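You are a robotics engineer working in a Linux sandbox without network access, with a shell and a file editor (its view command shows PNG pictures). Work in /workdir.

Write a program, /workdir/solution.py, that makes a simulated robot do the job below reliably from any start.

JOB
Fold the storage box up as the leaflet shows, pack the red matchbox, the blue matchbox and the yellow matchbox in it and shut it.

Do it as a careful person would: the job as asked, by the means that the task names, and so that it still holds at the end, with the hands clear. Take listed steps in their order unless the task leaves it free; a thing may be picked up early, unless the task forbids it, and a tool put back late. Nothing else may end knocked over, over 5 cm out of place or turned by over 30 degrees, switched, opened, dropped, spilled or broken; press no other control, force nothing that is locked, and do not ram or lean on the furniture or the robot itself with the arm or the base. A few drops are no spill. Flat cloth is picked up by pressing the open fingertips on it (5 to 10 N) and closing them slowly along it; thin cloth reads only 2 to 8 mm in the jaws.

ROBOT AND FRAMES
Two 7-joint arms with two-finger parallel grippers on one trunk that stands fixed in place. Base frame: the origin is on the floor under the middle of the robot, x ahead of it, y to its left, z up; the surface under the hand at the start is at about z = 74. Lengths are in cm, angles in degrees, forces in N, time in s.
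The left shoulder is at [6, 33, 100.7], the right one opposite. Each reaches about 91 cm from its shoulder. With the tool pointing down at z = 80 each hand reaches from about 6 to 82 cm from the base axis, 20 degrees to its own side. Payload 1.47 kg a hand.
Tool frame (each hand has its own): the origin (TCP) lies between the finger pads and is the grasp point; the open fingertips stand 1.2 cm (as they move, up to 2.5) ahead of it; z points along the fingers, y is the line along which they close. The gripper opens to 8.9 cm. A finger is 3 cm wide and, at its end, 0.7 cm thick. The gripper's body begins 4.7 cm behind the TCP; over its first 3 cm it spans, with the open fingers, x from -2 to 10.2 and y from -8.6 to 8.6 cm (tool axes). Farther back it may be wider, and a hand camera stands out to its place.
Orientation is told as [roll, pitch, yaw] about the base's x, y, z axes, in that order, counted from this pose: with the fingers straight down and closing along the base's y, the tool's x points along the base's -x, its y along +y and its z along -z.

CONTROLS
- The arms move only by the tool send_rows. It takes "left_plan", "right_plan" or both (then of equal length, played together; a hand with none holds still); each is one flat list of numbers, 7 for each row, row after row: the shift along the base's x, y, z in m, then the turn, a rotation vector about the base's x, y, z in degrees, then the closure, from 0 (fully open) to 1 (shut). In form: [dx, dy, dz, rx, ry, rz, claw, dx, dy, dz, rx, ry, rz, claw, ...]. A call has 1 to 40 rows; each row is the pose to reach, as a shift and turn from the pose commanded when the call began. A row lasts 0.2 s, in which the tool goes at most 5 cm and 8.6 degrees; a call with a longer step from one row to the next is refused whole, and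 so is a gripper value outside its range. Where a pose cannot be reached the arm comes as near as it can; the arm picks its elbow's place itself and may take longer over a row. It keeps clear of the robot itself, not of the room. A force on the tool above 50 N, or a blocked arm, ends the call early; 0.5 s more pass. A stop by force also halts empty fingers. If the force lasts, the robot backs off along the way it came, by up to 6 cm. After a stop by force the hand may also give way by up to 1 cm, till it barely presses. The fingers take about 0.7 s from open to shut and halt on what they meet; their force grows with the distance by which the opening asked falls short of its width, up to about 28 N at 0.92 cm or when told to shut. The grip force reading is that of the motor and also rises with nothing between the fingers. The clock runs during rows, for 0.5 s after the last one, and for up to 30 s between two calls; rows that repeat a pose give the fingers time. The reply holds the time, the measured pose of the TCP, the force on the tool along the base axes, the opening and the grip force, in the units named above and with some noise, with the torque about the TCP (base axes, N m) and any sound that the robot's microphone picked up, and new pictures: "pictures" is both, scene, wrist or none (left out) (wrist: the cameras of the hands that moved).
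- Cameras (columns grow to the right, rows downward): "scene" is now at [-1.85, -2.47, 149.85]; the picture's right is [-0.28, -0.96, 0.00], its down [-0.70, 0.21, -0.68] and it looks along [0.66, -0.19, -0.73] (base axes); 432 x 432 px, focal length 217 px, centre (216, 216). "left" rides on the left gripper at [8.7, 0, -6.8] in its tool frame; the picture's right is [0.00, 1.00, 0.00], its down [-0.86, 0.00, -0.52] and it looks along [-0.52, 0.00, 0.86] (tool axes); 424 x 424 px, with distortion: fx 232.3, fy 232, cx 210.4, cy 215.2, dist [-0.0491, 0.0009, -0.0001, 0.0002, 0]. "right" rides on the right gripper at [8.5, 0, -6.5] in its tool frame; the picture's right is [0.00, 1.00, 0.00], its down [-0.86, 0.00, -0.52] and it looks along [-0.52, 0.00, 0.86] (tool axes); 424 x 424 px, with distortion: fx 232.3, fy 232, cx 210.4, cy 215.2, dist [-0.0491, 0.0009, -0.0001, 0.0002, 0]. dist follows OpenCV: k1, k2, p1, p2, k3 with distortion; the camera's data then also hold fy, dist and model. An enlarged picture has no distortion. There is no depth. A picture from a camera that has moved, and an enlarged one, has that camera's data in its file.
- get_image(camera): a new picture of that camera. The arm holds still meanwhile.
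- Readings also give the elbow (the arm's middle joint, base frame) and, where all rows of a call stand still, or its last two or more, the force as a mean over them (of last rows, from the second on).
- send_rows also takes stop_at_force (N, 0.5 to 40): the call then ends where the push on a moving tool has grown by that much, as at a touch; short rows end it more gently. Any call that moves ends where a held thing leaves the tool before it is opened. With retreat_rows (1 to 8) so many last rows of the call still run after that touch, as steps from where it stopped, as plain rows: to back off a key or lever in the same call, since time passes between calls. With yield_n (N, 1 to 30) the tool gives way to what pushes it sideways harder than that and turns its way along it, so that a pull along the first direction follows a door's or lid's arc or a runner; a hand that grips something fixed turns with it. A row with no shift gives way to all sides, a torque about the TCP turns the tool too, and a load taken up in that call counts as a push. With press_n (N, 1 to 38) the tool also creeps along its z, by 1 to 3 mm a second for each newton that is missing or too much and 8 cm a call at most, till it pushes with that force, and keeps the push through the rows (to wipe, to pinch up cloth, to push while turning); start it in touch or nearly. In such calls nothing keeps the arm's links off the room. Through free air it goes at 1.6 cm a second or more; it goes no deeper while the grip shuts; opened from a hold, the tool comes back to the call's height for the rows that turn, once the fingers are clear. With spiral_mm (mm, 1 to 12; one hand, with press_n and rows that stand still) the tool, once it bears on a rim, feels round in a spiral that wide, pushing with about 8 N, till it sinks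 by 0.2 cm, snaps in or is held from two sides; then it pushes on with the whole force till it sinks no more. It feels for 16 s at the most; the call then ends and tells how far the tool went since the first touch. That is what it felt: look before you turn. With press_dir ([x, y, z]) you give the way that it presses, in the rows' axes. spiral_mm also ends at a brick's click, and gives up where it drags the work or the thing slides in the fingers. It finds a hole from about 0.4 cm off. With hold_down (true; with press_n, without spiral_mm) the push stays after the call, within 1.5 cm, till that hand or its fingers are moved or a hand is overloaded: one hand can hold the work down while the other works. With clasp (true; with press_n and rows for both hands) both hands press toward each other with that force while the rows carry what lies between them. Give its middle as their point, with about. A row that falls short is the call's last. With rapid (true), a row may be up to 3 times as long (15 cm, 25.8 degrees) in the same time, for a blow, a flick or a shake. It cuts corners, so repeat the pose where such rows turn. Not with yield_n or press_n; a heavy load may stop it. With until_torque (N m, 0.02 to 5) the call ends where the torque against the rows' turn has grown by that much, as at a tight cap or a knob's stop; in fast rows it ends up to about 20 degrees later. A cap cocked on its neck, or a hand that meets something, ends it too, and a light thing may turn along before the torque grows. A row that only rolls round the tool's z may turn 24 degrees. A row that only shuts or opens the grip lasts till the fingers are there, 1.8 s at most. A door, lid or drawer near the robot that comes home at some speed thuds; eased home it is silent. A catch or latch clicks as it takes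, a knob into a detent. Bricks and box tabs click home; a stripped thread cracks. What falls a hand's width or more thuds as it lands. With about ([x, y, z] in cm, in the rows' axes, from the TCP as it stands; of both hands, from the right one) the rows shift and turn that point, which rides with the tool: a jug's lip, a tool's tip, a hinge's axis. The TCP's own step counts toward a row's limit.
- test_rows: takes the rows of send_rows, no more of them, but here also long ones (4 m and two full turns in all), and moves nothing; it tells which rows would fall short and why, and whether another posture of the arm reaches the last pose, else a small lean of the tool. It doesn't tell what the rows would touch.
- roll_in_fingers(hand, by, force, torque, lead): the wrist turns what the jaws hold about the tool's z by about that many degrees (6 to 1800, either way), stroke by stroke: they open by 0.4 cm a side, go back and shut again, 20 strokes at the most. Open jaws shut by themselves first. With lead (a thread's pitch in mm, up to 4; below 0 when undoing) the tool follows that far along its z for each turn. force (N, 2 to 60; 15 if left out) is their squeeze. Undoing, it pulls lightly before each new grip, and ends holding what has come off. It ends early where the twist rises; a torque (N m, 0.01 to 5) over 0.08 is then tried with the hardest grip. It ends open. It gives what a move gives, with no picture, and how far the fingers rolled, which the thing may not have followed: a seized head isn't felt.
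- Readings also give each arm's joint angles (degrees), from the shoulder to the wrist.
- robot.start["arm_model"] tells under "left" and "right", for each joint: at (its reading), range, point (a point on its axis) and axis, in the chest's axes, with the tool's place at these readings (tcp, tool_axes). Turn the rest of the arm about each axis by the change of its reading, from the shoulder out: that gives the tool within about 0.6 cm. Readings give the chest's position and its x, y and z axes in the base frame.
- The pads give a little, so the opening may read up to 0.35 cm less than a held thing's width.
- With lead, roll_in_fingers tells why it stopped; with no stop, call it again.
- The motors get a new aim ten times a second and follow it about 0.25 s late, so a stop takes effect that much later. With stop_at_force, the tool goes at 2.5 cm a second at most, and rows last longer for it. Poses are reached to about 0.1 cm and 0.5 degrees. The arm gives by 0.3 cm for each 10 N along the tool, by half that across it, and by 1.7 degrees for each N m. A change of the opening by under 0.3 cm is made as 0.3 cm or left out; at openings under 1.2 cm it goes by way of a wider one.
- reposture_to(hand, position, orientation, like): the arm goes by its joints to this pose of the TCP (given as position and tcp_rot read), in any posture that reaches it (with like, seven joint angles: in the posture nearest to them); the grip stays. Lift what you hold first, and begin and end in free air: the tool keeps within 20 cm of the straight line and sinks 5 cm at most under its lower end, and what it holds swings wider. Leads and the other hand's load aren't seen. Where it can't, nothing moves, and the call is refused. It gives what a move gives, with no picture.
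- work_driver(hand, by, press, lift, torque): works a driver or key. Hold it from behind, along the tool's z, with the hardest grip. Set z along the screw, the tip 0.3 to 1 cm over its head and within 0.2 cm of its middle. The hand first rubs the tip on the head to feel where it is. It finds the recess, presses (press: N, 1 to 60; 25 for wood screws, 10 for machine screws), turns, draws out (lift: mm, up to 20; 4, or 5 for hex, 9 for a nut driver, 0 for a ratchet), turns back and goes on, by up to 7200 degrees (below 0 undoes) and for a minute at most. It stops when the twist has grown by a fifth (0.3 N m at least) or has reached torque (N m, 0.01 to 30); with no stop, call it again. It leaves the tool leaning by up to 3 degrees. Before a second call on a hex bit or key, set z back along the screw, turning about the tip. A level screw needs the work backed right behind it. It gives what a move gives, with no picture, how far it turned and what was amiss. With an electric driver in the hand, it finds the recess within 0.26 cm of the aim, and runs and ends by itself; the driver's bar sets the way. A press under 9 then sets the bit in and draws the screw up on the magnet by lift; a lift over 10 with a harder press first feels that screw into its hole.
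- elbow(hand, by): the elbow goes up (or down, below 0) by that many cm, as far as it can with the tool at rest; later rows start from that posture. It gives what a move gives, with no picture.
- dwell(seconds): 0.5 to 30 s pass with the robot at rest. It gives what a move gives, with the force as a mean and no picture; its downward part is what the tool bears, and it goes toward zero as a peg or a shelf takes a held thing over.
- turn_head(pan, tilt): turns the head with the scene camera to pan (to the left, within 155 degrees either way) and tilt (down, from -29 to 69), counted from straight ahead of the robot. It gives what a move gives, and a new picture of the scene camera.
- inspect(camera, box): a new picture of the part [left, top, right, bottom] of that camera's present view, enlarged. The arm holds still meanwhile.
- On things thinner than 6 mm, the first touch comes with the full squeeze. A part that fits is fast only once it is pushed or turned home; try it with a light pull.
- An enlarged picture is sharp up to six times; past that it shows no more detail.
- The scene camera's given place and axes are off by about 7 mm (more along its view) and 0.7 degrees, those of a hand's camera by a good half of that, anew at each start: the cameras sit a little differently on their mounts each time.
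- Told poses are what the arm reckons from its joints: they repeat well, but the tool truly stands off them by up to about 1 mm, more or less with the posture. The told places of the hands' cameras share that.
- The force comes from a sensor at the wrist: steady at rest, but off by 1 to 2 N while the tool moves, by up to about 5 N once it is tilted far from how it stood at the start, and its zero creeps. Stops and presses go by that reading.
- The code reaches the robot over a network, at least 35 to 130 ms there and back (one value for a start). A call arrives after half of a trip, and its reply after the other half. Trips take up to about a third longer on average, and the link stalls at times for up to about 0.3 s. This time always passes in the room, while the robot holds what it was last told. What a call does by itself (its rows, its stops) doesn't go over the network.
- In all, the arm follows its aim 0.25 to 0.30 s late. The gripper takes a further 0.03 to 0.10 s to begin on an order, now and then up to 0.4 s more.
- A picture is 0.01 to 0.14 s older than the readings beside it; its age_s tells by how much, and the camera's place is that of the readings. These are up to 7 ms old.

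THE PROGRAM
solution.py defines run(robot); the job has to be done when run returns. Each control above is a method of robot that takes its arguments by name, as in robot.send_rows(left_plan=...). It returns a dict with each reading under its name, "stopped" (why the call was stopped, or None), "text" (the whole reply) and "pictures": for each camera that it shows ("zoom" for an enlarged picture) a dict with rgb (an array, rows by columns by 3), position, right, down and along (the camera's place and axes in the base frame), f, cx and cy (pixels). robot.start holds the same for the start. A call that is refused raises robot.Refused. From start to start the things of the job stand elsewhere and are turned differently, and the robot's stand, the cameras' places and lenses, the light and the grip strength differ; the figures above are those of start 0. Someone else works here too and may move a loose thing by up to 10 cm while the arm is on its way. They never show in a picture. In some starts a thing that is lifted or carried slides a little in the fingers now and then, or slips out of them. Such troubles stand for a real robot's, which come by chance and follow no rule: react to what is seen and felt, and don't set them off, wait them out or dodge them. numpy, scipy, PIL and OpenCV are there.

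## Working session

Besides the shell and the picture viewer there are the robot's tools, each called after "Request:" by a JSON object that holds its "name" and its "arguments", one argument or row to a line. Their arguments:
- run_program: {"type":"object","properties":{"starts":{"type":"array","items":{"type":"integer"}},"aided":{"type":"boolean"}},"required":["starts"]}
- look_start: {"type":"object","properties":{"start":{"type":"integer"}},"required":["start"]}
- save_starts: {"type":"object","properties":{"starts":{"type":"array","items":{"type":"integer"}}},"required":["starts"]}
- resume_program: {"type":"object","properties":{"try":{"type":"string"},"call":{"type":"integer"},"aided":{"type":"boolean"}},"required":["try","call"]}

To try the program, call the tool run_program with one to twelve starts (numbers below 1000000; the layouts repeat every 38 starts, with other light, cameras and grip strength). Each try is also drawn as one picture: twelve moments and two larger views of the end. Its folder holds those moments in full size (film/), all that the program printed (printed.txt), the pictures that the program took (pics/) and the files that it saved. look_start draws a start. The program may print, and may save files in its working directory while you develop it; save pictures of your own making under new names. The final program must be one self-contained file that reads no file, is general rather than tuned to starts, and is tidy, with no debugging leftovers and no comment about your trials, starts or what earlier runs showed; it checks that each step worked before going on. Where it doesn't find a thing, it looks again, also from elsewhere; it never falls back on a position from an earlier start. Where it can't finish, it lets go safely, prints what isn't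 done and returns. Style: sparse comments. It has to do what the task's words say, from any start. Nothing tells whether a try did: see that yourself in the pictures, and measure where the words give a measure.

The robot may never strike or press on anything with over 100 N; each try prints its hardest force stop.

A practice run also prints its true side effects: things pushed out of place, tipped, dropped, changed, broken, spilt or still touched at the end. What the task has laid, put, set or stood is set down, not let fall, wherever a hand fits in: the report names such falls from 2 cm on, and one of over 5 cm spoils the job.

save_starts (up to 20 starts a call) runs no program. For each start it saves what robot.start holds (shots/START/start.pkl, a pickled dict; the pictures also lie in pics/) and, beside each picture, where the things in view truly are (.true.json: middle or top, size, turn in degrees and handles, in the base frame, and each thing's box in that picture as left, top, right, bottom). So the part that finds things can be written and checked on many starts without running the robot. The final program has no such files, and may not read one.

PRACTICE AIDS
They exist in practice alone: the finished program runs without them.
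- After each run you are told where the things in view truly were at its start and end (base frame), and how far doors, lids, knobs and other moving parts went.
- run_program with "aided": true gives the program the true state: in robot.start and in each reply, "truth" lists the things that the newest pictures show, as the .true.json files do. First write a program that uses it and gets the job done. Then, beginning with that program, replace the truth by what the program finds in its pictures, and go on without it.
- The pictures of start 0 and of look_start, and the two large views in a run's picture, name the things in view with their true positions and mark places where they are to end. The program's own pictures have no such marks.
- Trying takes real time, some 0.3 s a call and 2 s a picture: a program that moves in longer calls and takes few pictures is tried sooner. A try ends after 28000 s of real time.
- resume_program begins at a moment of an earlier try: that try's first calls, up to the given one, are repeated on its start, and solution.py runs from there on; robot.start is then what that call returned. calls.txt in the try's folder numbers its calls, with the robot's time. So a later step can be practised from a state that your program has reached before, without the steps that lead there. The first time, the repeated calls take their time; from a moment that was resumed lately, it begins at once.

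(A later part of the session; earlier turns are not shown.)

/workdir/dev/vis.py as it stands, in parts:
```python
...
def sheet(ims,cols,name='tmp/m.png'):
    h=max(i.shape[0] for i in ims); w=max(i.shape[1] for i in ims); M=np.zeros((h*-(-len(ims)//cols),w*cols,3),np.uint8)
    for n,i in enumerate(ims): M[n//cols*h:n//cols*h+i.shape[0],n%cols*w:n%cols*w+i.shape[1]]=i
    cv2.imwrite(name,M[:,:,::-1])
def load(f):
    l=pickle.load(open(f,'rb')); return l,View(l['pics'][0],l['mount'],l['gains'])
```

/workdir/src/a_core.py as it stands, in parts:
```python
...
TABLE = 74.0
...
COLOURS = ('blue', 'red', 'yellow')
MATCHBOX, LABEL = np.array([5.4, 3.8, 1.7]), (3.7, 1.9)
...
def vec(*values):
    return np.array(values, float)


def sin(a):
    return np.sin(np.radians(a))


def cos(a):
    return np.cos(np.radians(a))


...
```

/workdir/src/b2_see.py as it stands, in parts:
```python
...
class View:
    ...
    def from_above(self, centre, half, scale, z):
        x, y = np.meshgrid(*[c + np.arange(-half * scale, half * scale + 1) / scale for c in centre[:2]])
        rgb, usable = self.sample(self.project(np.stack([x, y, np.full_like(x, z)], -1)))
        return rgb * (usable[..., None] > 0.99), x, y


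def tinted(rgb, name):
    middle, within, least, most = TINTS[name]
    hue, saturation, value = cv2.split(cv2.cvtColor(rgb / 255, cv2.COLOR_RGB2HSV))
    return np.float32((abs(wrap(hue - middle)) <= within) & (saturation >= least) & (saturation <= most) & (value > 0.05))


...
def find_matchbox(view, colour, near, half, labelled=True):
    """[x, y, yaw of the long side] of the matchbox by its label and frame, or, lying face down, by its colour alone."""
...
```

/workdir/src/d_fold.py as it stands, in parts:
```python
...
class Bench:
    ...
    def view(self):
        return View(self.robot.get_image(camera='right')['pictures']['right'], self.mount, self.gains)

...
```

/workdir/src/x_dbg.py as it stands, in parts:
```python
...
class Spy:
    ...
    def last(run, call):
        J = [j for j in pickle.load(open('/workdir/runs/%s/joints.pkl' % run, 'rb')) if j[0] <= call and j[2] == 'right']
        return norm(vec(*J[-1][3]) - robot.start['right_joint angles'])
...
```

```bash
cd /workdir; grep -n 'spot blue\|mat err' runs/059_start1/trace.txt | cut -c1-330 | head; python - <<'E'
import sys; sys.path.insert(0,'dev')
from vis import *
fs=['runs/059_start15/look_%03d.pkl'%n for n in (4,6,8,64,73,75)]
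ims=[]
for f in fs:
    l,v=load(f); ims.append(np.uint8(np.clip(v.rgb,0,255)))
sheet(ims,3)
E
```

```text
7:@ mat err [-0.1 -0.8  0.1  0.6] mount [ 0.08 -0.38  0.25  0.04 -0.03 -0.04] gains [1.01 0.99 0.99] box [-0.07 -0.05  0.  ] -0.06183347213994139 ('blue', array([ 6.5, 47.5])) ('red', array([-0.3, -0.3])) ('yellow', array([-0.3, -0.5]))
45:@ 47 park spot blue True true [67.2, -47.6, 74.8] -4.0 0 err [ 0.61 61.5 ] 2
```

View /workdir/tmp/m.png

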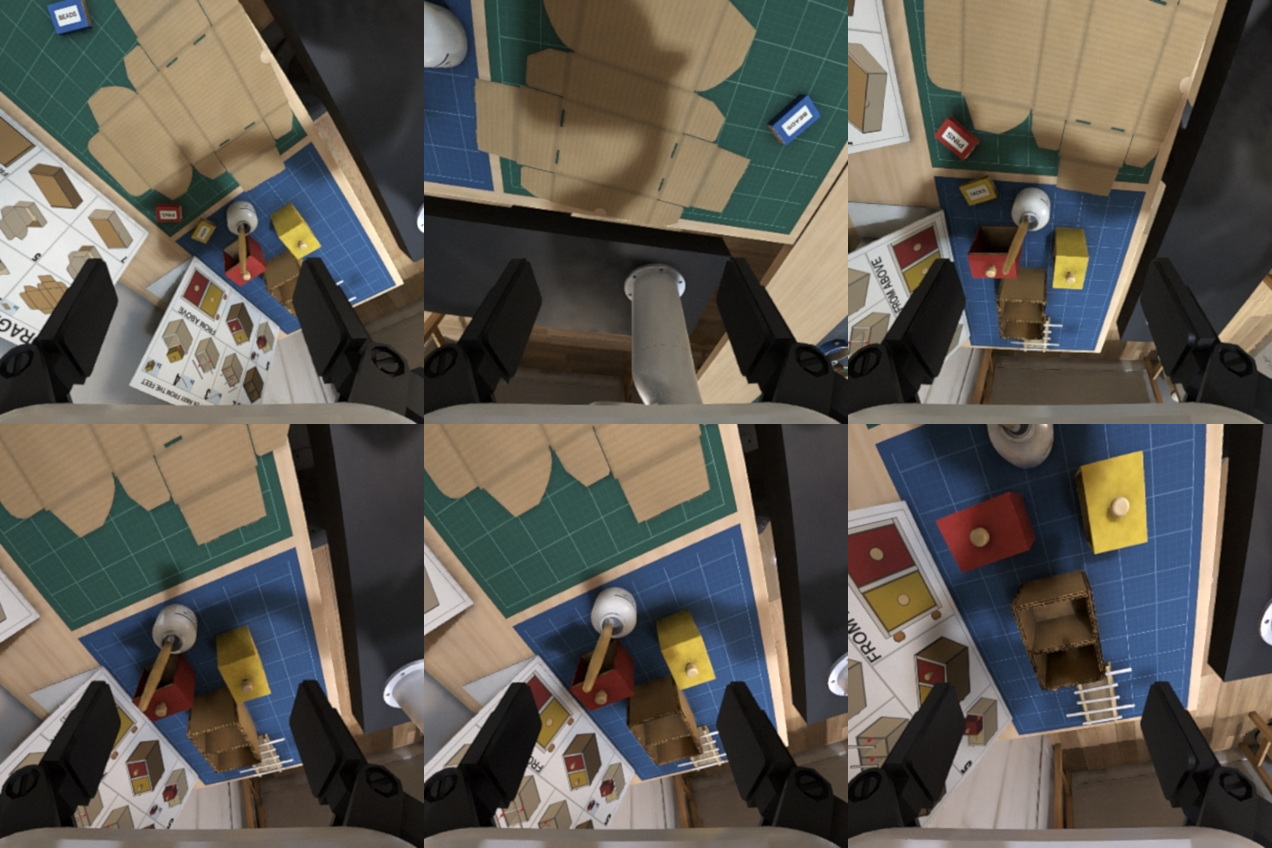

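```bash
cd /workdir; cat > dev/mb.py <<'E'
import sys; sys.path.insert(0,'dev')
from vis import *
from multiprocessing import Pool
cv2.setNumThreads(1)
def rectangle(outer, inner=(-1, -1)):
    def within(u, v, size):
        return np.clip(0.5 + 8 * np.minimum(size[0] / 2 - abs(u), size[1] / 2 - abs(v)), 0, 1)
    return lambda u, v: within(u, v, outer) - within(u, v, inner)
def parts(view,colour,p):
    rgb,x,y=view.from_above(p,6,12,TABLE+1.7); paint,pale=tinted(rgb,colour),tinted(rgb,'pale')
    u,v=(x-p[0])*cos(p[2])+(y-p[1])*sin(p[2]),(y-p[1])*cos(p[2])-(x-p[0])*sin(p[2])
    f=lambda im,k:(im*k(u,v)).sum()/k(u,v).sum()
    return vec(f(paint,rectangle(MATCHBOX,LABEL)),f(pale,rectangle(LABEL)),f(paint,rectangle(MATCHBOX+3,MATCHBOX+1)),f(pale,rectangle(MATCHBOX,LABEL)))
def one(f):
    l,v=load(f); out=[]
    if 'glue pot' not in l['truth']: return out
    px,py=l['truth']['glue pot']['centre'][:2]
    for c in COLOURS:
        t=l['truth'].get(c+' matchbox')
        if not t: continue
        for near,half in (((px,py-22),32),((px,py+8),14),((px+22,py-15),14)):
            m=find_matchbox(v,c,near,half)
            if m is not None:
                out.append((f,c,norm(m[:2]-t['centre'][:2])<1.5,m[:2]-(px-21.5,py-1.5),parts(v,c,m)))
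    return out
if __name__=='__main__':
    fs=[f for f in sorted(glob.glob('runs/05[79]_*/look_*.pkl')) if pickle.load(open(f,'rb'))['tag'] in('survey','park','pack1','pack2','pack3')]
    print(len(fs)); fs=fs[::1]
    with Pool(2) as p: R=sum(p.map(one,fs),[])
    pickle.dump(R,open('tmp/mb.pkl','wb'))
E
time python dev/mb.py; python - <<'E'
import pickle,numpy as np
np.set_printoptions(precision=2,suppress=True)
R=pickle.load(open('/workdir/tmp/mb.pkl','rb'))
for c in ('blue','red','yellow'):
    T=np.array([r[4] for r in R if r[1]==c and r[2]]); print(c,len(T),np.percentile(T,(0,1,5,50,95,99,100),axis=0).T)
for r in R:
    if not r[2]: print(r[0][5:],r[1],r[3],r[4])
E
```

```text
441
blue 119 [[0.61 0.62 0.69 0.85 0.92 0.94 0.94]
 [0.88 0.92 0.94 0.99 1.   1.   1.  ]
 [0.   0.   0.   0.   0.06 0.11 0.13]
 [0.03 0.06 0.08 0.14 0.34 0.4  0.44]]
red 360 [[0.46 0.56 0.7  0.89 0.93 0.94 0.95]
 [0.84 0.86 0.92 0.98 1.   1.   1.  ]
 [0.   0.   0.   0.01 0.09 0.18 0.19]
 [0.02 0.03 0.03 0.07 0.16 0.28 0.38]]
yellow 313 [[0.41 0.43 0.51 0.8  0.9  0.91 0.93]
 [0.8  0.86 0.88 0.94 0.99 0.99 0.99]
 [0.   0.   0.   0.   0.09 0.18 0.19]
 [0.   0.01 0.01 0.04 0.11 0.15 0.21]]
057_start0/look_030.pkl blue [19.67 -2.25] [0.49 0.92 0.09 0.53]
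057_start0/look_030.pkl blue [19.67 -2.25] [0.49 0.92 0.09 0.53]
057_start0/look_053.pkl blue [34.92  1.83] [0.94 0.68 0.57 0.47]
057_start0/look_053.pkl blue [34.92  1.83] [0.94 0.68 0.57 0.47]
057_start0/look_053.pkl blue [35.    2.17] [0.95 0.67 0.57 0.53]
057_start1/look_034.pkl blue [18.08 -0.92] [0.51 0.92 0.25 0.51]
057_start1/look_034.pkl blue [18.08 -0.92] [0.51 0.92 0.25 0.51]
057_start1/look_036.pkl blue [26.92  0.42] [0.86 0.67 0.37 0.6 ]
057_start1/look_036.pkl blue [26.92  0.42] [0.86 0.67 0.37 0.6 ]
057_start1/look_036.pkl blue [26.92  0.42] [0.86 0.67 0.37 0.6 ]
057_start1/look_045.pkl blue [27.08 -0.5 ] [0.8  0.88 0.27 0.85]
057_start1/look_045.pkl blue [27.08 -0.5 ] [0.8  0.88 0.27 0.85]
057_start1/look_045.pkl blue [27.08 -0.5 ] [0.8  0.88 0.27 0.85]
057_start1/look_047.pkl blue [27.58  2.08] [0.69 0.96 0.27 0.84]
057_start1/look_047.pkl blue [27.58  2.08] [0.69 0.96 0.27 0.84]
057_start1/look_047.pkl blue [27.58  2.08] [0.69 0.96 0.27 0.84]
057_start1/look_056.pkl blue [26.75  0.  ] [0.85 0.6  0.29 0.52]
057_start1/look_056.pkl blue [26.75  0.  ] [0.85 0.6  0.29 0.52]
057_start1/look_056.pkl blue [26.75  0.  ] [0.85 0.6  0.29 0.52]
057_start15/look_006.pkl blue [22.33 -0.83] [0.45 0.97 0.16 0.58]
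057_start15/look_048.pkl blue [14.83  3.33] [0.88 0.89 0.48 0.64]
057_start15/look_048.pkl blue [14.83  3.33] [0.88 0.89 0.48 0.64]
057_start15/look_057.pkl blue [14.67  2.92] [0.91 0.67 0.53 0.47]
057_start15/look_057.pkl blue [14.67  2.92] [0.91 0.67 0.53 0.47]
057_start3/look_008.pkl blue [19.08 18.67] [0.54 0.97 0.26 0.48]
057_start3/look_008.pkl red [28.92 19.67] [0.72 0.84 0.63 0.14]
057_start4/look_041.pkl blue [20.67 -1.92] [0.44 0.98 0.34 0.61]
057_start4/look_041.pkl blue [20.67 -1.92] [0.44 0.98 0.34 0.61]
057_start4/look_043.pkl blue [29.92  3.83] [0.96 0.6  0.44 0.38]
057_start4/look_043.pkl blue [29.92  3.83] [0.96 0.6  0.44 0.38]
057_start4/look_043.pkl blue [29.92  3.83] [0.96 0.6  0.44 0.38]
057_start4/look_054.pkl blue [30.58  3.83] [0.95 0.58 0.48 0.4 ]
057_start4/look_054.pkl blue [30.58  3.83] [0.95 0.58 0.48 0.4 ]
057_start4/look_054.pkl blue [30.58  3.83] [0.95 0.58 0.48 0.4 ]
057_start4/look_063.pkl blue [30.75  4.  ] [0.95 0.68 0.49 0.45]
057_start4/look_063.pkl blue [30.75  4.  ] [0.95 0.68 0.49 0.45]
057_start4/look_063.pkl blue [31.17  4.  ] [0.94 0.69 0.53 0.42]
057_start6/look_008.pkl blue [18.58 17.08] [0.55 0.99 0.18 0.48]
057_start6/look_056.pkl blue [6.83 0.  ] [0.93 0.87 0.7  0.63]
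057_start6/look_056.pkl blue [6.83 0.  ] [0.93 0.87 0.7  0.63]
057_start6/look_065.pkl blue [7.75 3.83] [0.92 0.8  0.9  0.54]
057_start6/look_065.pkl blue [7.75 3.83] [0.92 0.8  0.9  0.54]
057_start6/look_065.pkl blue [34.67 -0.75] [0.96 0.57 0.4  0.35]
057_start6/look_070.pkl blue [19.33 -1.25] [0.49 0.93 0.13 0.36]
057_start6/look_070.pkl blue [19.33 -1.25] [0.49 0.93 0.13 0.36]
059_start1/look_020.pkl blue [27.08  0.5 ] [0.94 0.72 0.44 0.44]
059_start1/look_020.pkl blue [27.08  0.5 ] [0.94 0.72 0.44 0.44]
059_start1/look_020.pkl blue [27.08  0.5 ] [0.94 0.72 0.44 0.44]
059_start1/look_029.pkl blue [27.25  1.  ] [0.91 0.58 0.39 0.47]
059_start1/look_029.pkl blue [27.25  1.  ] [0.91 0.58 0.39 0.47]
059_start1/look_029.pkl blue [27.25  1.  ] [0.91 0.58 0.39 0.47]
059_start1/look_047.pkl blue [20.83 13.92] [0.81 0.85 0.18 0.71]
059_start1/look_047.pkl blue [20.83 13.92] [0.81 0.85 0.18 0.71]
059_start11/look_467.pkl blue [18.83 -1.33] [0.5  0.94 0.24 0.52]
059_start12/look_057.pkl blue [21.33 12.67] [0.84 0.67 0.25 0.37]
059_start12/look_057.pkl blue [21.33 12.67] [0.84 0.67 0.25 0.37]
059_start12/look_068.pkl blue [29.83  3.17] [0.95 0.62 0.62 0.32]
059_start12/look_068.pkl blue [29.83  3.17] [0.95 0.62 0.62 0.32]
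059_start12/look_068.pkl blue [29.83  3.17] [0.95 0.62 0.62 0.32]
059_start12/look_081.pkl blue [14.5  -1.08] [0.9  0.64 0.49 0.32]
059_start12/look_081.pkl blue [14.5  -1.08] [0.9  0.64 0.49 0.32]
059_start12/look_102.pkl blue [28.58  3.5 ] [0.85 0.78 0.49 0.61]
059_start12/look_102.pkl blue [28.58  3.5 ] [0.85 0.78 0.49 0.61]
059_start12/look_102.pkl blue [28.58  3.5 ] [0.85 0.78 0.49 0.61]
059_start12/look_104.pkl blue [34.5  -0.92] [0.99 0.51 0.41 0.25]
059_start12/look_104.pkl blue [34.5  -0.92] [0.99 0.51 0.41 0.25]
059_start12/look_104.pkl blue [34.5  -0.92] [0.99 0.51 0.41 0.25]
059_start14/look_004.pkl blue [15.08 -1.5 ] [0.55 0.97 0.39 0.47]
059_start14/look_006.pkl blue [15.5  -1.58] [0.53 0.98 0.39 0.48]
059_start14/look_008.pkl blue [ 9.5  -1.33] [0.56 0.97 0.54 0.46]
059_start14/look_008.pkl blue [ 9.5  -1.33] [0.56 0.97 0.54 0.46]
059_start14/look_023.pkl blue [18.42 -0.5 ] [0.49 0.96 0.29 0.68]
059_start14/look_042.pkl blue [14.58  2.92] [0.93 0.59 0.42 0.32]
059_start14/look_042.pkl blue [14.58  2.92] [0.93 0.59 0.42 0.32]
059_start14/look_053.pkl blue [14.58  2.58] [0.87 0.89 0.5  0.66]
059_start14/look_053.pkl blue [14.58  2.58] [0.87 0.89 0.5  0.66]
059_start14/look_064.pkl blue [14.58  2.92] [0.94 0.58 0.53 0.35]
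059_start14/look_064.pkl blue [14.58  2.92] [0.94 0.58 0.53 0.35]
059_start14/look_075.pkl blue [14.58  2.75] [0.89 0.86 0.5  0.61]
059_start14/look_075.pkl blue [14.58  2.75] [0.89 0.86 0.5  0.61]
059_start14/look_086.pkl blue [14.58  2.83] [0.85 0.91 0.51 0.6 ]
059_start14/look_086.pkl blue [14.58  2.83] [0.85 0.91 0.51 0.6 ]
059_start14/look_097.pkl blue [14.58  2.92] [0.89 0.86 0.51 0.57]
059_start14/look_097.pkl blue [14.58  2.92] [0.89 0.86 0.51 0.57]
059_start14/look_099.pkl blue [15.08  2.5 ] [0.86 0.59 0.24 0.42]
059_start14/look_099.pkl blue [15.08  2.5 ] [0.86 0.59 0.24 0.42]
059_start14/look_108.pkl blue [14.58  2.75] [0.9  0.87 0.53 0.54]
059_start14/look_108.pkl blue [14.58  2.75] [0.9  0.87 0.53 0.54]
059_start14/look_110.pkl blue [15.08  2.75] [0.81 0.71 0.23 0.44]
059_start14/look_110.pkl blue [15.08  2.75] [0.81 0.71 0.23 0.44]
059_start14/look_119.pkl blue [14.67  2.58] [0.88 0.93 0.52 0.54]
059_start14/look_119.pkl blue [14.67  2.58] [0.88 0.93 0.52 0.54]
059_start14/look_130.pkl blue [14.58  2.67] [0.87 0.89 0.51 0.65]
059_start14/look_130.pkl blue [14.58  2.67] [0.87 0.89 0.51 0.65]
059_start15/look_006.pkl blue [22.58 -0.83] [0.46 0.94 0.14 0.56]
059_start15/look_034.pkl blue [14.83  3.08] [0.83 0.93 0.52 0.69]
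059_start15/look_034.pkl blue [14.83  3.08] [0.83 0.93 0.52 0.69]
059_start15/look_043.pkl blue [14.92  2.58] [0.88 0.91 0.51 0.62]
059_start15/look_043.pkl blue [14.92  2.58] [0.88 0.91 0.51 0.62]
059_start15/look_043.pkl blue [27.08  2.92] [0.95 0.56 0.49 0.39]
059_start15/look_064.pkl blue [15.25  3.  ] [0.9  0.86 0.55 0.61]
059_start15/look_064.pkl blue [15.25  3.  ] [0.9  0.86 0.55 0.61]
059_start15/look_073.pkl blue [20.83 13.92] [0.89 0.54 0.17 0.34]
059_start15/look_073.pkl blue [20.83 13.92] [0.89 0.54 0.17 0.34]
059_start15/look_075.pkl blue [17.33  4.83] [0.74 0.97 0.38 0.59]
059_start15/look_075.pkl blue [23.67 15.42] [0.76 0.97 0.39 0.68]
059_start15/look_088.pkl blue [16.58  4.25] [0.75 0.85 0.51 0.36]
059_start15/look_088.pkl blue [16.58  4.25] [0.75 0.85 0.51 0.36]
059_start2/look_035.pkl blue [31.92  3.75] [0.82 0.78 0.56 0.34]
059_start2/look_035.pkl blue [31.92  3.75] [0.82 0.78 0.56 0.34]
059_start2/look_035.pkl blue [31.92  3.75] [0.82 0.78 0.56 0.34]
059_start2/look_069.pkl blue [37.75 15.92] [0.39 0.99 0.15 0.62]
059_start3/look_008.pkl blue [19.08 18.67] [0.54 0.96 0.26 0.48]
059_start3/look_008.pkl red [28.83 19.58] [0.74 0.82 0.64 0.14]
059_start4/look_050.pkl blue [31.25  3.92] [0.87 0.89 0.5  0.62]
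059_start4/look_050.pkl blue [31.25  3.92] [0.87 0.89 0.5  0.62]
059_start4/look_050.pkl blue [31.25  3.92] [0.87 0.89 0.5  0.62]
059_start4/look_059.pkl blue [30.83  3.92] [0.94 0.74 0.49 0.46]
059_start4/look_059.pkl blue [30.83  3.92] [0.94 0.74 0.49 0.46]
059_start4/look_059.pkl blue [30.83  3.92] [0.94 0.74 0.49 0.46]
059_start4/look_061.pkl blue [30.83  3.92] [0.93 0.78 0.49 0.48]
059_start4/look_061.pkl blue [30.83  3.92] [0.93 0.78 0.49 0.48]
059_start4/look_061.pkl blue [30.83  3.92] [0.93 0.78 0.49 0.48]
059_start4/look_070.pkl blue [30.    3.83] [0.96 0.56 0.44 0.36]
059_start4/look_070.pkl blue [30.    3.83] [0.96 0.56 0.44 0.36]
059_start4/look_070.pkl blue [30.    3.83] [0.96 0.56 0.45 0.36]
059_start4/look_087.pkl blue [30.33  4.  ] [0.96 0.62 0.46 0.32]
059_start4/look_087.pkl blue [30.33  4.  ] [0.96 0.62 0.46 0.32]
059_start4/look_087.pkl blue [30.42  4.  ] [0.96 0.62 0.46 0.32]
059_start4/look_096.pkl blue [31.92  3.42] [0.97 0.68 0.82 0.35]
059_start4/look_096.pkl blue [31.92  3.42] [0.97 0.68 0.82 0.35]
059_start4/look_096.pkl blue [30.92  4.  ] [0.96 0.64 0.77 0.43]
059_start4/look_098.pkl blue [30.08  3.  ] [0.97 0.76 0.76 0.4 ]
059_start4/look_098.pkl blue [30.08  3.  ] [0.97 0.76 0.76 0.4 ]
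059_start4/look_098.pkl blue [30.08  3.08] [0.97 0.76 0.77 0.42]
059_start5/look_008.pkl blue [19.17 17.08] [0.55 0.99 0.29 0.51]
059_start5/look_094.pkl blue [30.    3.83] [0.94 0.75 0.64 0.43]
059_start5/look_094.pkl blue [30.    3.83] [0.94 0.75 0.64 0.43]
059_start5/look_094.pkl blue [30.    3.83] [0.94 0.76 0.65 0.43]
059_start7/look_072.pkl blue [37.92 17.  ] [0.39 0.99 0.12 0.62]
059_start7/look_072.pkl blue [37.92 16.75] [0.39 0.99 0.12 0.62]
059_start7/look_415.pkl blue [18.5  -1.25] [0.51 0.94 0.24 0.52]
059_start7/look_437.pkl blue [18.5  -1.08] [0.49 0.94 0.25 0.53]
059_start7/look_464.pkl blue [18.5  -1.33] [0.5  0.93 0.25 0.52]
real	6m20.171s
user	12m12.113s
sys	0m3.139s
```

```bash
cd /workdir; grep -n 'park' runs/059_start3/trace.txt | cut -c1-200 | sed -n 30,110p
```

```text
37:39 park t77 r tip[0.9 0.2 3.9] F[0.2 0.1 0. ] w8.83  
38:40 park t81 r tip[ 0.1  1.5 25.5] F[ 0.2 -0.   0.4] w8.83  
39:@ 41 park box [ 34.9 -23.7] 1 err [-0.1 -0.1] -1 
40:42 park t84 r tip[-23.5  27.   26. ] F[0.7 0.3 0.6] w8.83  
41:@ 43 park spot yellow True true [62.0, -0.1, 74.8] 114.0 0 err [-0.04 -0.12] 0
42:44 park t86 r tip[-19.9  26.3   9.5] F[ 0.6 -0.9  0.8] w0.00  
43:45 park t87 r tip[-22.7  27.8   5.5] F[ 1.2 -0.6  0.8] w0.00  
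44:46 park t91 r tip[-22.8  27.7   2.4] F[ 0.9 -1.   1.7] w0.00  stopped in row 18 (right hand): touch
45:47 park t92 r tip[-22.8  27.7   2.4] F[ 0.4 -0.8  3.5] w0.00  
46:48 park t95 r tip[-17.7  25.2   2.4] F[ 0.3 -0.3  1.8] w0.00  y[59.7, -5.1, 74.8]/114/0 
47:49 park t96 r tip[-17.7  25.3   4.3] F[ 0.9 -0.4  0.2] w0.00  
48:50 park t97 r tip[-14.8  23.4  10.4] F[ 0.3 -0.7  1.1] w0.00  
49:51 park t99 r tip[-20.3  27.3  26. ] F[0.3 0.1 0.4] w8.88  
50:@ 52 park spot yellow True true [59.7, -5.1, 74.8] 114.0 0 err [ 0.02 -0.12] 0
51:54 park t103 r tip[-17.8  25.3   5.3] F[0.2 0.3 0.5] w5.75  
52:@ 55 park spot yellow True true [59.7, -5.1, 74.8] 114.0 0 err [ 0.27 -0.29] 0
53:56 park t104 r tip[-17.6  25.7   2.5] F[0.  0.  0.5] w5.75  
54:57 park t106 r tip[-17.6  25.6   0.3] F[0.3 0.2 0.4] w5.75  
55:58 park t108 r tip[-17.6  25.6   0.3] F[ 0.3 -0.1  0.2] w3.79  y[59.8, -5.0, 75.1]/114/0 
56:59 park t109 r tip[-17.6  25.6   2.8] F[0.4 0.1 0.1] w3.79  y[59.8, -5.0, 77.6]/114/0 
57:60 park t110 r tip[-9.6 25.4  2.7] F[-0.1 -0.3  0.4] w3.79  y[59.8, -13.0, 77.5]/114/0 
58:61 park t115 r tip[46.1  4.4  2.7] F[-0.2  0.1  0.1] w3.79  y[40.0, -69.7, 77.5]/180/0 
59:62 park t118 r tip[46.2  4.4  0.1] F[0.5 0.2 1. ] w3.79  y[40.0, -69.7, 74.9]/180/0 stopped in row 12 (right hand): touch
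60:63 park t120 r tip[46.1  4.4  0.1] F[ 0.2 -0.   0.8] w5.80  
61:64 park t120 r tip[46.1  4.4  5.1] F[0.1 0.1 0.7] w5.80  
62:@ 65 park spot yellow True true [40.0, -69.7, 74.8] 180.0 0 err [0.42 0.05] -2
63:66 park t126 r tip[-20.6  26.7  25.9] F[ 0.3 -0.   0.4] w8.76  
64:@ 67 park spot red True true [69.7, 1.2, 74.8] -34.0 0 err [-0.08 -0.25] -0
65:68 park t128 r tip[-21.1  30.8   9.4] F[ 0.3 -1.   0.9] w0.00  
66:69 park t130 r tip[-23.8  35.4   5.4] F[ 0.6 -0.4  0.7] w0.00  
67:70 park t134 r tip[-23.7  35.4   2.4] F[ 0.5 -0.5  1.2] w0.00  stopped in row 17 (right hand): touch
68:71 park t135 r tip[-23.7  35.4   2.4] F[ 0.3 -0.5  3.2] w0.00  
69:72 park t139 r tip[-19.   27.    1.4] F[ 0.5 -0.6  0.8] w0.00  r[69.1, 1.3, 74.8]/-34/0 
70:73 park t140 r tip[-19.   27.    3.4] F[ 0.5 -0.4  0.7] w0.00  
71:74 park t141 r tip[-16.   25.1   9.4] F[ 0.5 -0.1  0.2] w0.00  
72:75 park t143 r tip[-20.3  26.8  26. ] F[-0.2  0.   0.5] w8.88  
73:@ 76 park spot red True true [69.1, 1.3, 74.8] -34.0 0 err [-0.1  -0.33] 1
74:77 park t145 r tip[-21.   26.8  26. ] F[0.6 0.1 0.7] w8.88  
75:@ 78 park spot red True true [69.1, 1.3, 74.8] -34.0 0 err [-0.1  -0.33] -0
76:79 park t147 r tip[-20.9  30.1   9.5] F[-0.  -0.7  1. ] w0.00  
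77:80 park t148 r tip[-23.7  34.7   5.5] F[ 0.5 -0.7  1.1] w0.00  
78:81 park t152 r tip[-23.7  34.8   2.4] F[ 0.7 -0.2  1.4] w0.00  stopped in row 18 (right hand): touch
79:82 park t153 r tip[-23.7  34.8   2.4] F[ 0.3 -0.4  3.3] w0.00  
80:83 park t157 r tip[-18.7  26.5   1.3] F[ 0.3 -0.4  1. ] w0.00  r[68.4, 1.2, 74.8]/-33/0 
81:84 park t158 r tip[-18.7  26.4   3.3] F[ 0.8 -0.7  1. ] w0.00  
82:85 park t159 r tip[-15.7  24.6   9.4] F[ 0.5 -0.6  0.6] w0.00  
83:86 park t161 r tip[-20.6  27.1  26. ] F[-0.  -0.2  0.4] w8.88  
84:@ 87 park spot red True true [68.4, 1.2, 74.8] -33.0 0 err [-0.13 -0.2 ] 0
85:88 park t163 r tip[-21.5  27.   26. ] F[ 0.2 -0.1  0.5] w8.88  
86:@ 89 park spot red True true [68.4, 1.2, 74.8] -33.0 0 err [-0.13 -0.2 ] 0
87:90 park t165 r tip[-20.8  29.5   9.4] F[ 0.6 -0.4  0.8] w0.00  
88:91 park t166 r tip[-23.8  34.    5.5] F[ 0.1 -0.6  0.9] w0.00  
89:92 park t170 r tip[-23.8  34.    2.4] F[ 0.6 -0.6  1.4] w0.00  stopped in row 18 (right hand): touch
90:93 park t171 r tip[-23.8  34.    2.4] F[ 0.2 -0.   3.3] w0.00  
91:94 park t175 r tip[-18.5  26.    1.4] F[ 0.4 -0.2  1. ] w0.00  r[68.0, 1.2, 74.8]/-33/0 
92:95 park t176 r tip[-18.4  25.9   3.4] F[ 0.7 -0.5  0.6] w0.00  
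93:96 park t177 r tip[-15.5  24.    9.4] F[ 0.4 -0.4  0.7] w0.00  
94:97 park t180 r tip[-20.2  26.7  26. ] F[-0.1 -0.2  0.5] w8.88  
95:@ 98 park spot red True true [68.0, 1.2, 74.8] -33.0 0 err [-0.08 -0.3 ] -2
96:99 park t181 r tip[-21.4  26.7  26. ] F[ 0.1 -0.   0.3] w8.88  
97:@ 100 park spot red True true [68.0, 1.2, 74.8] -33.0 0 err [ 0.  -0.3] 0
98:101 park t183 r tip[-20.7  29.3   9.5] F[ 0.5 -0.7  0.8] w0.00  
99:102 park t184 r tip[-23.8  33.7   5.5] F[ 0.4 -0.7  0.8] w0.00  
100:103 park t188 r tip[-23.8  33.7   2.4] F[ 0.6 -0.7  1.6] w0.00  stopped in row 18 (right hand): touch
101:104 park t190 r tip[-23.8  33.7   2.4] F[ 0.3 -0.3  3.4] w0.00  
102:105 park t194 r tip[-18.3  25.7   1.4] F[ 0.4 -0.6  1.2] w0.00  r[67.7, 1.0, 74.8]/-33/0 
103:106 park t194 r tip[-18.3  25.7   3.3] F[ 0.2 -0.5  0.6] w0.00  
104:107 park t195 r tip[-15.3  23.9   9.4] F[ 0.4 -0.7  0.8] w0.00  
105:108 park t198 r tip[-20.5  27.3  25.9] F[0.2 0.1 0.6] w8.88  
106:@ 109 park spot red True true [67.7, 1.0, 74.8] -33.0 0 err [-0.02 -0.26] 0
107:110 park t199 r tip[-21.6  27.4  26. ] F[ 0.2 -0.2  0.2] w8.88  
108:@ 111 park spot red True true [67.7, 1.0, 74.8] -33.0 0 err [-0.02 -0.18] -2
109:112 park t202 r tip[-20.6  29.1   9.4] F[ 0.7 -0.6  0.7] w0.00  
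110:113 park t202 r tip[-23.6  33.4   5.4] F[ 0.3 -0.2  1.1] w0.00  
111:114 park t207 r tip[-23.6  33.5   2.4] F[ 0.5 -0.8  1.3] w0.00  stopped in row 17 (right hand): touch
112:115 park t208 r tip[-23.6  33.5   2.4] F[-0.  -0.2  3.2] w0.00  
113:116 park t212 r tip[-18.1  25.4   1.3] F[ 0.4 -0.5  1.2] w0.00  r[67.4, 1.0, 74.8]/-34/0 
114:117 park t213 r tip[-18.1  25.5   3.4] F[ 0.6 -0.4  0.7] w0.00  
115:118 park t214 r tip[-15.2  23.6   9.4] F[ 0.5 -0.3  0.7] w0.00  
116:119 park t216 r tip[-20.4  27.1  26.1] F[-0.6  0.4  0.8] w8.88  
117:@ 120 park spot red True true [67.4, 1.0, 74.8] -34.0 0 err [-0.05 -0.34] -0
```

```bash
cd /workdir; python - <<'E'
import pickle,numpy as np,re
np.set_printoptions(precision=1,suppress=True,linewidth=200)
for run in ('059_start3','059_start14','057_start3','057_start8','059_start4','059_start2','059_start7','059_start12','059_start5'):
    P=pickle.load(open(f'runs/{run}/poses.pkl','rb')); Q={}
    for n,tag,h,q in P: Q.setdefault(n,[]).append(q)
    L=open(f'runs/{run}/trace.txt').read().split('\n'); last={}
    for i,l in enumerate(L):
        m=re.match(r'@ \d+ \w+ spot (\w+) True true (\[.*?\]) (\S+)',l)
        if m: last[m[1][0]]=(m[2],m[3])
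        m=re.match(r'(\d+) (park|pack\d) .* w0.0. +([ryb])(\[.*)',l)
        if m and int(m[1]) in Q:
            q=Q[int(m[1])]; print(run,m[1],m[3],last.get(m[3]),'->',m[4],'q0',q[0],'q1',q[-1][:2])
E
```

```text
059_start3 48 y ('[62.0, -0.1, 74.8]', '114.0') -> [59.7, -5.1, 74.8]/114/0  q0 [ 61.8  -0.8  76.4 -15.2 -26.1  60.1   0. ] q1 [59.7 -5.4]
059_start3 72 r ('[69.7, 1.2, 74.8]', '-34.0') -> [69.1, 1.3, 74.8]/-34/0  q0 [ 69.2   0.6  76.4 -14.9 -25.7  60.2   0. ] q1 [61.3 -4.1]
059_start3 83 r ('[69.1, 1.3, 74.8]', '-34.0') -> [68.4, 1.2, 74.8]/-33/0  q0 [ 68.5   0.6  76.4 -14.9 -26.   60.    0. ] q1 [60.8 -4.4]
059_start3 94 r ('[68.4, 1.2, 74.8]', '-33.0') -> [68.0, 1.2, 74.8]/-33/0  q0 [ 67.8   0.6  76.4 -15.2 -26.3  60.    0. ] q1 [60.4 -4.7]
059_start3 105 r ('[68.0, 1.2, 74.8]', '-33.0') -> [67.7, 1.0, 74.8]/-33/0  q0 [ 67.5   0.6  76.4 -14.9 -25.7  60.    0. ] q1 [60.1 -4.8]
059_start3 116 r ('[67.7, 1.0, 74.8]', '-33.0') -> [67.4, 1.0, 74.8]/-34/0  q0 [ 67.3   0.4  76.4 -15.1 -26.2  60.1   0. ] q1 [59.9 -5. ]
059_start3 127 r ('[67.4, 1.0, 74.8]', '-34.0') -> [67.0, 1.0, 74.8]/-33/0  q0 [ 66.9   0.5  76.4 -15.1 -25.8  60.    0. ] q1 [59.7 -5.1]
059_start3 149 r ('[66.8, 0.9, 74.8]', '-33.0') -> [66.6, 0.8, 74.8]/-33/0  q0 [ 66.3   0.3  76.4 -15.  -26.1  60.1   0. ] q1 [59.2 -5.4]
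059_start3 158 r ('[66.6, 0.8, 74.8]', '-33.0') -> [61.4, 0.9, 74.8]/-33/0  q0 [ 66.6   0.6  79.3 -15.  -26.   60.    0. ] q1 [66.6  0.6]
059_start3 160 r ('[66.6, 0.8, 74.8]', '-33.0') -> [60.7, 1.2, 74.8]/-40/0  q0 [ 66.2   0.2  75.3 -14.7 -26.1  60.1   0. ] q1 [59.3 -5.5]
059_start14 38 r ('[70.5, 2.7, 74.8]', '-21.0') -> [69.6, 2.7, 74.8]/-21/0  q0 [ 70.1   2.2  76.4 -15.  -26.   60.1   0. ] q1 [62.5 -2.9]
059_start14 49 r ('[69.6, 2.7, 74.8]', '-21.0') -> [68.5, 2.5, 74.8]/-21/0  q0 [ 69.    2.1  76.5 -15.1 -26.   59.8   0. ] q1 [61.7 -3.3]
059_start14 60 r ('[68.5, 2.5, 74.8]', '-21.0') -> [67.8, 2.5, 74.8]/-20/0  q0 [ 67.9   1.9  76.4 -15.  -25.7  60.2   0. ] q1 [60.8 -3.8]
059_start14 71 r ('[67.8, 2.5, 74.8]', '-20.0') -> [67.2, 2.2, 74.8]/-20/0  q0 [ 67.3   1.9  76.4 -15.  -25.9  60.1   0. ] q1 [60.4 -4.1]
059_start14 82 r ('[67.2, 2.2, 74.8]', '-20.0') -> [66.8, 2.2, 74.8]/-20/0  q0 [ 66.7   1.6  76.5 -15.2 -26.   59.9   0. ] q1 [59.9 -4.6]
059_start14 93 r ('[66.8, 2.2, 74.8]', '-20.0') -> [66.3, 2.2, 74.8]/-20/0  q0 [ 66.2   1.6  76.4 -14.7 -25.9  60.4   0. ] q1 [59.6 -4.7]
059_start14 104 r ('[66.3, 2.2, 74.8]', '-20.0') -> [65.9, 2.2, 74.8]/-20/0  q0 [ 65.8   1.6  76.5 -15.  -26.2  59.8   0. ] q1 [59.4 -5. ]
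059_start14 113 r ('[65.9, 2.2, 74.8]', '-20.0') -> [58.4, 4.0, 74.8]/-21/0  q0 [ 65.9   2.   79.3 -15.  -26.   60.    0. ] q1 [65.9  2. ]
059_start14 126 r ('[58.4, 4.0, 74.8]', '-21.0') -> [58.5, -5.3, 74.8]/-20/0  q0 [ 58.4   3.2  76.   -0.1 -40.1 180.    0. ] q1 [58.4 -5.6]
057_start8 53 y ('[56.2, 6.1, 74.8]', '66.0') -> [56.3, -3.5, 74.8]/66/0  q0 [ 56.1   5.3  75.8  -0.2 -40.  180.1   0. ] q1 [56.1 -3.8]
059_start4 55 y ('[84.6, -12.1, 74.8]', '-2.0') -> [75.0, -12.1, 74.8]/-2/0  q0 [ 84.  -12.2  76.5 -21.1 -21.   45.1   0. ] q1 [ 74.8 -12.2]
059_start4 66 y ('[75.0, -12.1, 74.8]', '-2.0') -> [71.3, -12.1, 74.8]/-2/0  q0 [ 74.5 -12.1  76.1  -0.1 -40.3 180.    0. ] q1 [ 71.2 -12.1]
059_start4 92 r ('[78.1, -0.3, 74.8]', '7.0') -> [72.2, -7.8, 74.8]/7/0  q0 [ 77.7  -0.6  76.2  -8.  -38.2 180.1   0. ] q1 [72.2 -7.9]
059_start4 103 r ('[72.2, -7.9, 74.8]', '7.0') -> [69.6, -10.2, 74.8]/7/0  q0 [ 71.9  -8.2  76.1  -0.3 -40.3 179.7   0. ] q1 [ 69.6 -10.2]
059_start4 492 b ('[55.0, -43.6, 74.8]', '-174.0') -> [56.1, -53.2, 74.8]/-174/0  q0 [ 55.2 -44.1  75.9   0.6 -24.2   6.2   0. ] q1 [ 56.2 -53.2]
059_start2 40 y ('[73.9, -5.0, 74.8]', '-31.0') -> [68.6, -5.0, 74.8]/-31/0  q0 [ 73.2  -5.1  76.   -0.1 -40.  180.    0. ] q1 [68.4 -5.1]
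059_start2 65 r ('[72.3, 5.3, 74.8]', '-30.0') -> [69.2, -3.6, 74.9]/-29/0  q0 [ 72.1   4.4  76.   -0.1 -40.1 180.2   0. ] q1 [69.1 -4.2]
059_start7 57 y ('[77.1, 2.8, 74.8]', '45.0') -> [70.3, -3.9, 74.8]/45/0  q0 [ 76.7   2.2  76.4 -15.  -26.1  60.    0. ] q1 [70.2 -4.3]
059_start7 68 y ('[70.2, -3.9, 74.8]', '45.0') -> [67.2, -5.3, 74.8]/45/0  q0 [ 69.7  -4.3  75.9  -0.1 -40.2 180.2   0. ] q1 [67.  -5.5]
059_start12 36 b ('[81.0, -47.5, 74.8]', '-180.0') -> [72.3, -47.6, 74.8]/-180/0  q0 [ 80.5 -47.6  76.5 -21.3 -21.2  44.9   0. ] q1 [ 72.4 -47.6]
059_start12 63 y ('[62.0, -1.3, 74.8]', '162.0') -> [62.2, -3.6, 74.8]/159/0  q0 [ 62.   -5.7  78.1  -0.1 -39.9 179.8   0. ] q1 [62.  -5.7]
059_start12 98 r ('[83.1, 0.9, 74.8]', '-63.0') -> [74.2, -3.0, 74.9]/-63/1  q0 [ 82.4   0.5  76.6 -25.3 -25.3  44.6   0. ] q1 [74.  -3.1]
059_start12 109 r ('[74.2, -3.0, 74.8]', '-63.0') -> [68.3, -5.4, 74.8]/-64/0  q0 [ 73.6  -3.3  76.1  -0.  -40.  180.    0. ] q1 [68.2 -5.5]
059_start5 28 b ('[80.9, -42.2, 74.8]', '77.0') -> [73.5, -42.1, 74.8]/77/0  q0 [ 80.3 -42.1  76.4 -15.  -26.   59.9   0. ] q1 [ 73.4 -42.1]
059_start5 55 r ('[70.0, -3.0, 74.8]', '65.0') -> [67.4, -5.3, 74.8]/65/0  q0 [ 69.6  -3.3  76.    0.1 -39.9 180.3   0. ] q1 [67.4 -5.3]
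059_start5 79 y ('[76.6, 4.8, 74.8]', '-146.0') -> [70.6, -2.7, 74.8]/-146/0  q0 [ 76.3   4.4  76.1  -7.8 -38.2 180.    0. ] q1 [70.6 -2.7]
059_start5 90 y ('[70.6, -2.7, 74.8]', '-146.0') -> [68.5, -5.3, 74.8]/-146/0  q0 [ 70.3  -3.1  76.   -0.1 -40.3 179.9   0. ] q1 [68.5 -5.4]
```

```bash
cd /workdir; grep 'flapsR' runs/059_start12/trace.txt | cut -c1-230 | sed -n 1,45p; echo; grep 'flapsR' runs/059_start4/trace.txt | cut -c1-230 | sed -n 1,24p; grep '^@.*pack3' runs/059_start12/trace.txt | cut -c1-250 | tail -5
```

```text
# 547 flapsR t1073
548 flapsR t1074 r tip[22. -5. 17.] F[-0.4  0.1  0.1] w0.00  
549 flapsR t1076 r tip[22. -5. 29.] F[-0.2  0.2 -0.2] w0.00  
550 flapsR t1079 reposture right [-29.1, 8.6, 1.1, 92.3, 16.4, 90.4, 145.3] 
551 flapsR t1080 r tip[22.  -4.9 17.1] F[-0.1 -0.1  0.6] w0.00  
552 flapsR t1081 l tip[-21.9  -5.   17.1] F[0.3 0.3 0.1] w0.00  
553 flapsR t1082 l tip[-21.9  -5.   17.1] F[ 0.3  0.2 -0.2] w0.00  
554 flapsR t1085 l tip[-8.1  4.9 12.5] F[ 0.5  0.1 -0.2] w6.05  
555 flapsR t1088 l tip[-8.1  5.4 12.5] F[ 0.5 -0.1  0.1] w0.19 L=0 LLW=0 
556 flapsR t1090 r tip[11.2  8.5  8.9] F[-0.3 -0.5  1.5] w0.00  
557 flapsR t1093 r tip[5.4 3.  8.9] F[-0.1 -0.3  1.2] w0.00 LLW=18 RLW=2 x=51.9 y=-24.0 yaw=-12 b[52.3, -18.9, 75.1]/166/0 r[49.7, -28.5, 75.1]/-13/0 y[51.3, -23.8, 75.1]/166/0 
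559 flapsR t1103 r tip[15.7  3.2 11.9] F[-0.3 -1.1  1.3] w0.00 LLW=2 RLW=1 x=54.0 y=-25.7 yaw=4 b[52.8, -20.3, 75.1]/-179/0 r[53.0, -30.6, 75.1]/14/0 y[52.8, -25.3, 75.1]/-178/0 
560 flapsR t1105 r tip[ 3.   8.4 19.9] F[-0.5 -1.1  1.2] w0.00 yaw=5 
561 flapsR t1109 r tip[ 3.   0.5 14.7] F[-0.5 -0.9  2.7] w0.00 LLW=3 TF=120 x=53.8 yaw=3 b[52.8, -20.2, 75.1]/179/0 r[52.7, -30.5, 75.1]/13/0 
562 flapsR t1111 r tip[12.9  4.4 20.9] F[-0.5 -0.7  0.7] w0.00 LLW=1 TF=62 x=54.1 yaw=5 b[52.9, -20.5, 75.1]/-179/0 r[53.2, -30.8, 75.1]/15/0 
563 flapsR t1112 l tip[-8.1  5.4 12.5] F[0.2 0.3 0.2] w4.96 LLW=4 
564 flapsR t1114 l tip[-12.    5.3  20.4] F[0.2 0.3 0. ] w4.96  
565 flapsR t1116 l tip[-21.9  -5.1  16.9] F[ 0.6  0.1 -0.2] w0.00  
566 flapsR t1117 r tip[22.  -5.  17.1] F[-0.2 -0.2  0.3] w0.00  
567 flapsR t1121 r tip[-0.1  1.5 25.5] F[-0.1  0.7  0.1] w8.88  
@ 568 flapsR box [ 54.2 -25.9] 5 err [ 0.1 -0.1] 0 FW=92/? BW=90/90 LBE=90/90 RBE=90/? LFE=90/90 RFE=90/90 ROW=90/90 LOW=90/90 LWT=90/88 LIW=90/91 RWT=90/89 RIW=90/90 RLW=2/1 TF=59/62
569 flapsR t1124 r tip[21.9 -4.9 17. ] F[-0.6  0.2 -0.1] w0.00  
570 flapsR t1125 r tip[22.  -5.  29.1] F[0.1 0.3 0.5] w0.00  
571 flapsR t1128 reposture right [-39.7, 8.8, 12.7, 92.4, 15.0, 90.0, 16.5] 
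572 flapsR t1130 r tip[22.  -4.9 17. ] F[ 0.2 -0.1  0.6] w0.00  
573 flapsR t1130 r tip[22. -5. 17.] F[-0.2 -0.1  0.6] w0.00  
574 flapsR t1132 r tip[22.  -5.  28.9] F[-0.2 -0.1  0.1] w0.00  
575 flapsR t1135 reposture right [-29.5, 8.6, 1.6, 92.3, 16.2, 90.3, 145.4] 
576 flapsR t1136 r tip[22.  -5.  17.1] F[-0.5 -0.1  1. ] w0.00  
577 flapsR t1137 l tip[-21.9  -5.   16.9] F[0.5 0.2 0.1] w0.00  
578 flapsR t1138 l tip[-22.   -4.9  17. ] F[0.5 0.3 0. ] w0.00  
579 flapsR t1141 l tip[-8.   5.  12.4] F[ 0.6 -0.1  0.1] w6.00  
580 flapsR t1144 l tip[-8.1  5.4 12.5] F[ 0.4 -0.   0. ] w0.19 LLW=0 y[53.0, -25.5, 75.0]/-177/0 
581 flapsR t1146 r tip[11.3  8.5  9. ] F[-0.4 -0.6  1.5] w0.00  
582 flapsR t1150 r tip[5.6 3.  8.9] F[-0.6 -0.4  1.2] w0.00 LLW=18 RLW=2 x=51.9 y=-24.1 yaw=-12 b[52.3, -18.4, 75.0]/163/0 r[49.0, -28.0, 75.0]/-4/0 y[50.6, -23.0, 75.0]/164/0 
584 flapsR t1160 r tip[15.8  3.2 11.8] F[-0.6 -0.2  1.4] w0.00 LLW=1 x=54.1 y=-25.8 yaw=4 b[52.9, -20.3, 75.1]/-179/0 r[53.5, -31.0, 75.1]/15/0 y[52.2, -25.0, 75.1]/-180/0 
585 flapsR t1163 r tip[ 3.   8.4 19.8] F[-0.7 -0.1  1. ] w0.00  
586 flapsR t1167 r tip[ 3.   0.6 14.7] F[ 0.2 -1.1  2.6] w0.00 TF=119 
587 flapsR t1168 r tip[13.   4.5 20.9] F[-0.5 -0.4  1. ] w0.00 TF=65 yaw=5 r[53.7, -31.2, 75.1]/16/0 
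588 flapsR t1170 l tip[-8.   5.3 12.5] F[0.5 0.3 0. ] w4.99 LLW=4 
589 flapsR t1171 l tip[-12.1   5.3  20.4] F[0.3 0.2 0.1] w4.99  
590 flapsR t1173 l tip[-22.1  -5.   17.1] F[0.5 0.3 0. ] w0.00  
591 flapsR t1174 r tip[22. -5. 17.] F[-0.4 -0.5  0.7] w0.00  
592 flapsR t1178 r tip[-0.   1.5 25.5] F[-0.1  0.5 -0.3] w8.83  
@ 593 flapsR box [ 54.2 -26.1] 5 err [-0.  -0.2] -0 FW=92/? BW=90/90 LBE=90/90 RBE=90/90 LFE=90/90 RFE=90/90 ROW=90/90 LOW=90/90 LWT=90/88 LIW=90/91 RWT=90/89 RIW=90/90 RLW=2/1 TF=63/65

# 566 flapsR t1123
567 flapsR t1124 r tip[22. -5. 17.] F[-0.1  0.  -0.6] w0.00  
568 flapsR t1125 r tip[21.9 -5.  28.9] F[ 0.   0.1 -0.9] w0.00  
569 flapsR t1128 reposture right [-25.6, 11.0, -2.5, 89.2, 16.9, 91.2, 144.7] 
570 flapsR t1130 r tip[22.1 -5.  17. ] F[ 0.   0.  -0.2] w0.00  
571 flapsR t1131 l tip[-22.  -5.  17.] F[ 0.4  0.4 -0.1] w0.00  
572 flapsR t1132 l tip[-22.  -5.  17.] F[ 0.3  0.3 -0.2] w0.00  
573 flapsR t1134 l tip[-8.   6.3 12.4] F[0.4 0.4 0.1] w6.04  
574 flapsR t1137 l tip[-8.   5.3 12.5] F[0.4 0.1 0.3] w0.20  
575 flapsR t1139 r tip[11.3  8.5  8.9] F[ 0.3  0.4 -0.8] w0.00  
576 flapsR t1142 r tip[5.5 3.  8.9] F[ 0.9 -1.  -0.6] w0.00 L=0 RLW=158 x=54.9 r[55.7, -31.2, 75.0]/8/0 
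578 flapsR t1152 r tip[15.7  3.2 11.8] F[ 0.4  0.1 -0.9] w0.00 RLW=93 yaw=7 y[55.0, -26.2, 75.1]/7/0 
579 flapsR t1155 r tip[ 3.   8.3 19.8] F[ 0.3 -0.1 -0.5] w0.00 BW=90 
580 flapsR t1158 r tip[ 3.   0.5 14.6] F[ 0.9 -0.2  1.3] w0.00 LLW=1 TF=119 yaw=5 r[55.5, -31.3, 75.1]/7/0 
581 flapsR t1160 r tip[12.9  4.4 20.8] F[-0.3  0.6 -0.5] w0.00 LLW=-0 TF=62 yaw=7 r[55.8, -31.4, 75.0]/9/0 
582 flapsR t1162 l tip[-7.9  5.3 12.4] F[0.6 0.1 0. ] w5.00  
583 flapsR t1163 l tip[-12.1   5.3  20.3] F[ 0.4  0.1 -0.1] w5.00  
584 flapsR t1164 l tip[-22.   -4.9  17.1] F[ 0.7 -0.2 -0.2] w0.00  
585 flapsR t1167 r tip[21.9 -4.9 16.9] F[ 0.2 -0.  -0.3] w0.00  
586 flapsR t1173 r tip[ 0.1  1.5 25.5] F[-0.  -0.3 -0.2] w8.87  
@ 587 flapsR box [ 55.  -26.3] 7 err [0. 0.] -0 FW=91/? BW=91/90 LBE=90/90 RBE=90/90 LFE=90/90 RFE=90/90 ROW=90/90 LOW=90/90 LWT=90/89 LIW=90/91 RWT=90/88 RIW=90/91 RLW=96/93 TF=59/62
588 flapsR t1176 r tip[22. -5. 17.] F[-0.1  0.8 -0.8] w0.00  
589 flapsR t1177 r tip[22.1 -5.1 29. ] F[-0.1  0.5 -0.4] w0.00  
590 flapsR t1180 reposture right [-35.8, 12.5, 9.3, 87.4, 14.7, 91.4, 17.2] 
@ 528 pack3 spot yellow True true [57.8, -62.8, 74.8] -180.0 0 err [-0.07 -0.1 ] 0
@ 543 pack3 box [ 54.1 -25.9] 5 err [ 0.1 -0.2] 0 FW=92/? BW=91/89 LBE=90/90 RBE=90/? LFE=90/90 RFE=90/90 ROW=90/90 LOW=90/90 LWT=90/88 LIW=90/91 RWT=90/89 RIW=90/90
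@ 547 pack3 spot blue True true [53.1, -20.8, 75.0] -175.0 0 err [ 0.09 -0.22] 1
@ 547 pack3 spot red True true [54.2, -30.8, 75.0] 7.0 0 err [-0.01 -0.14] -1
@ 547 pack3 spot yellow True true [53.8, -25.9, 75.0] -175.0 0 err [ 0.1  -0.09] -0
```

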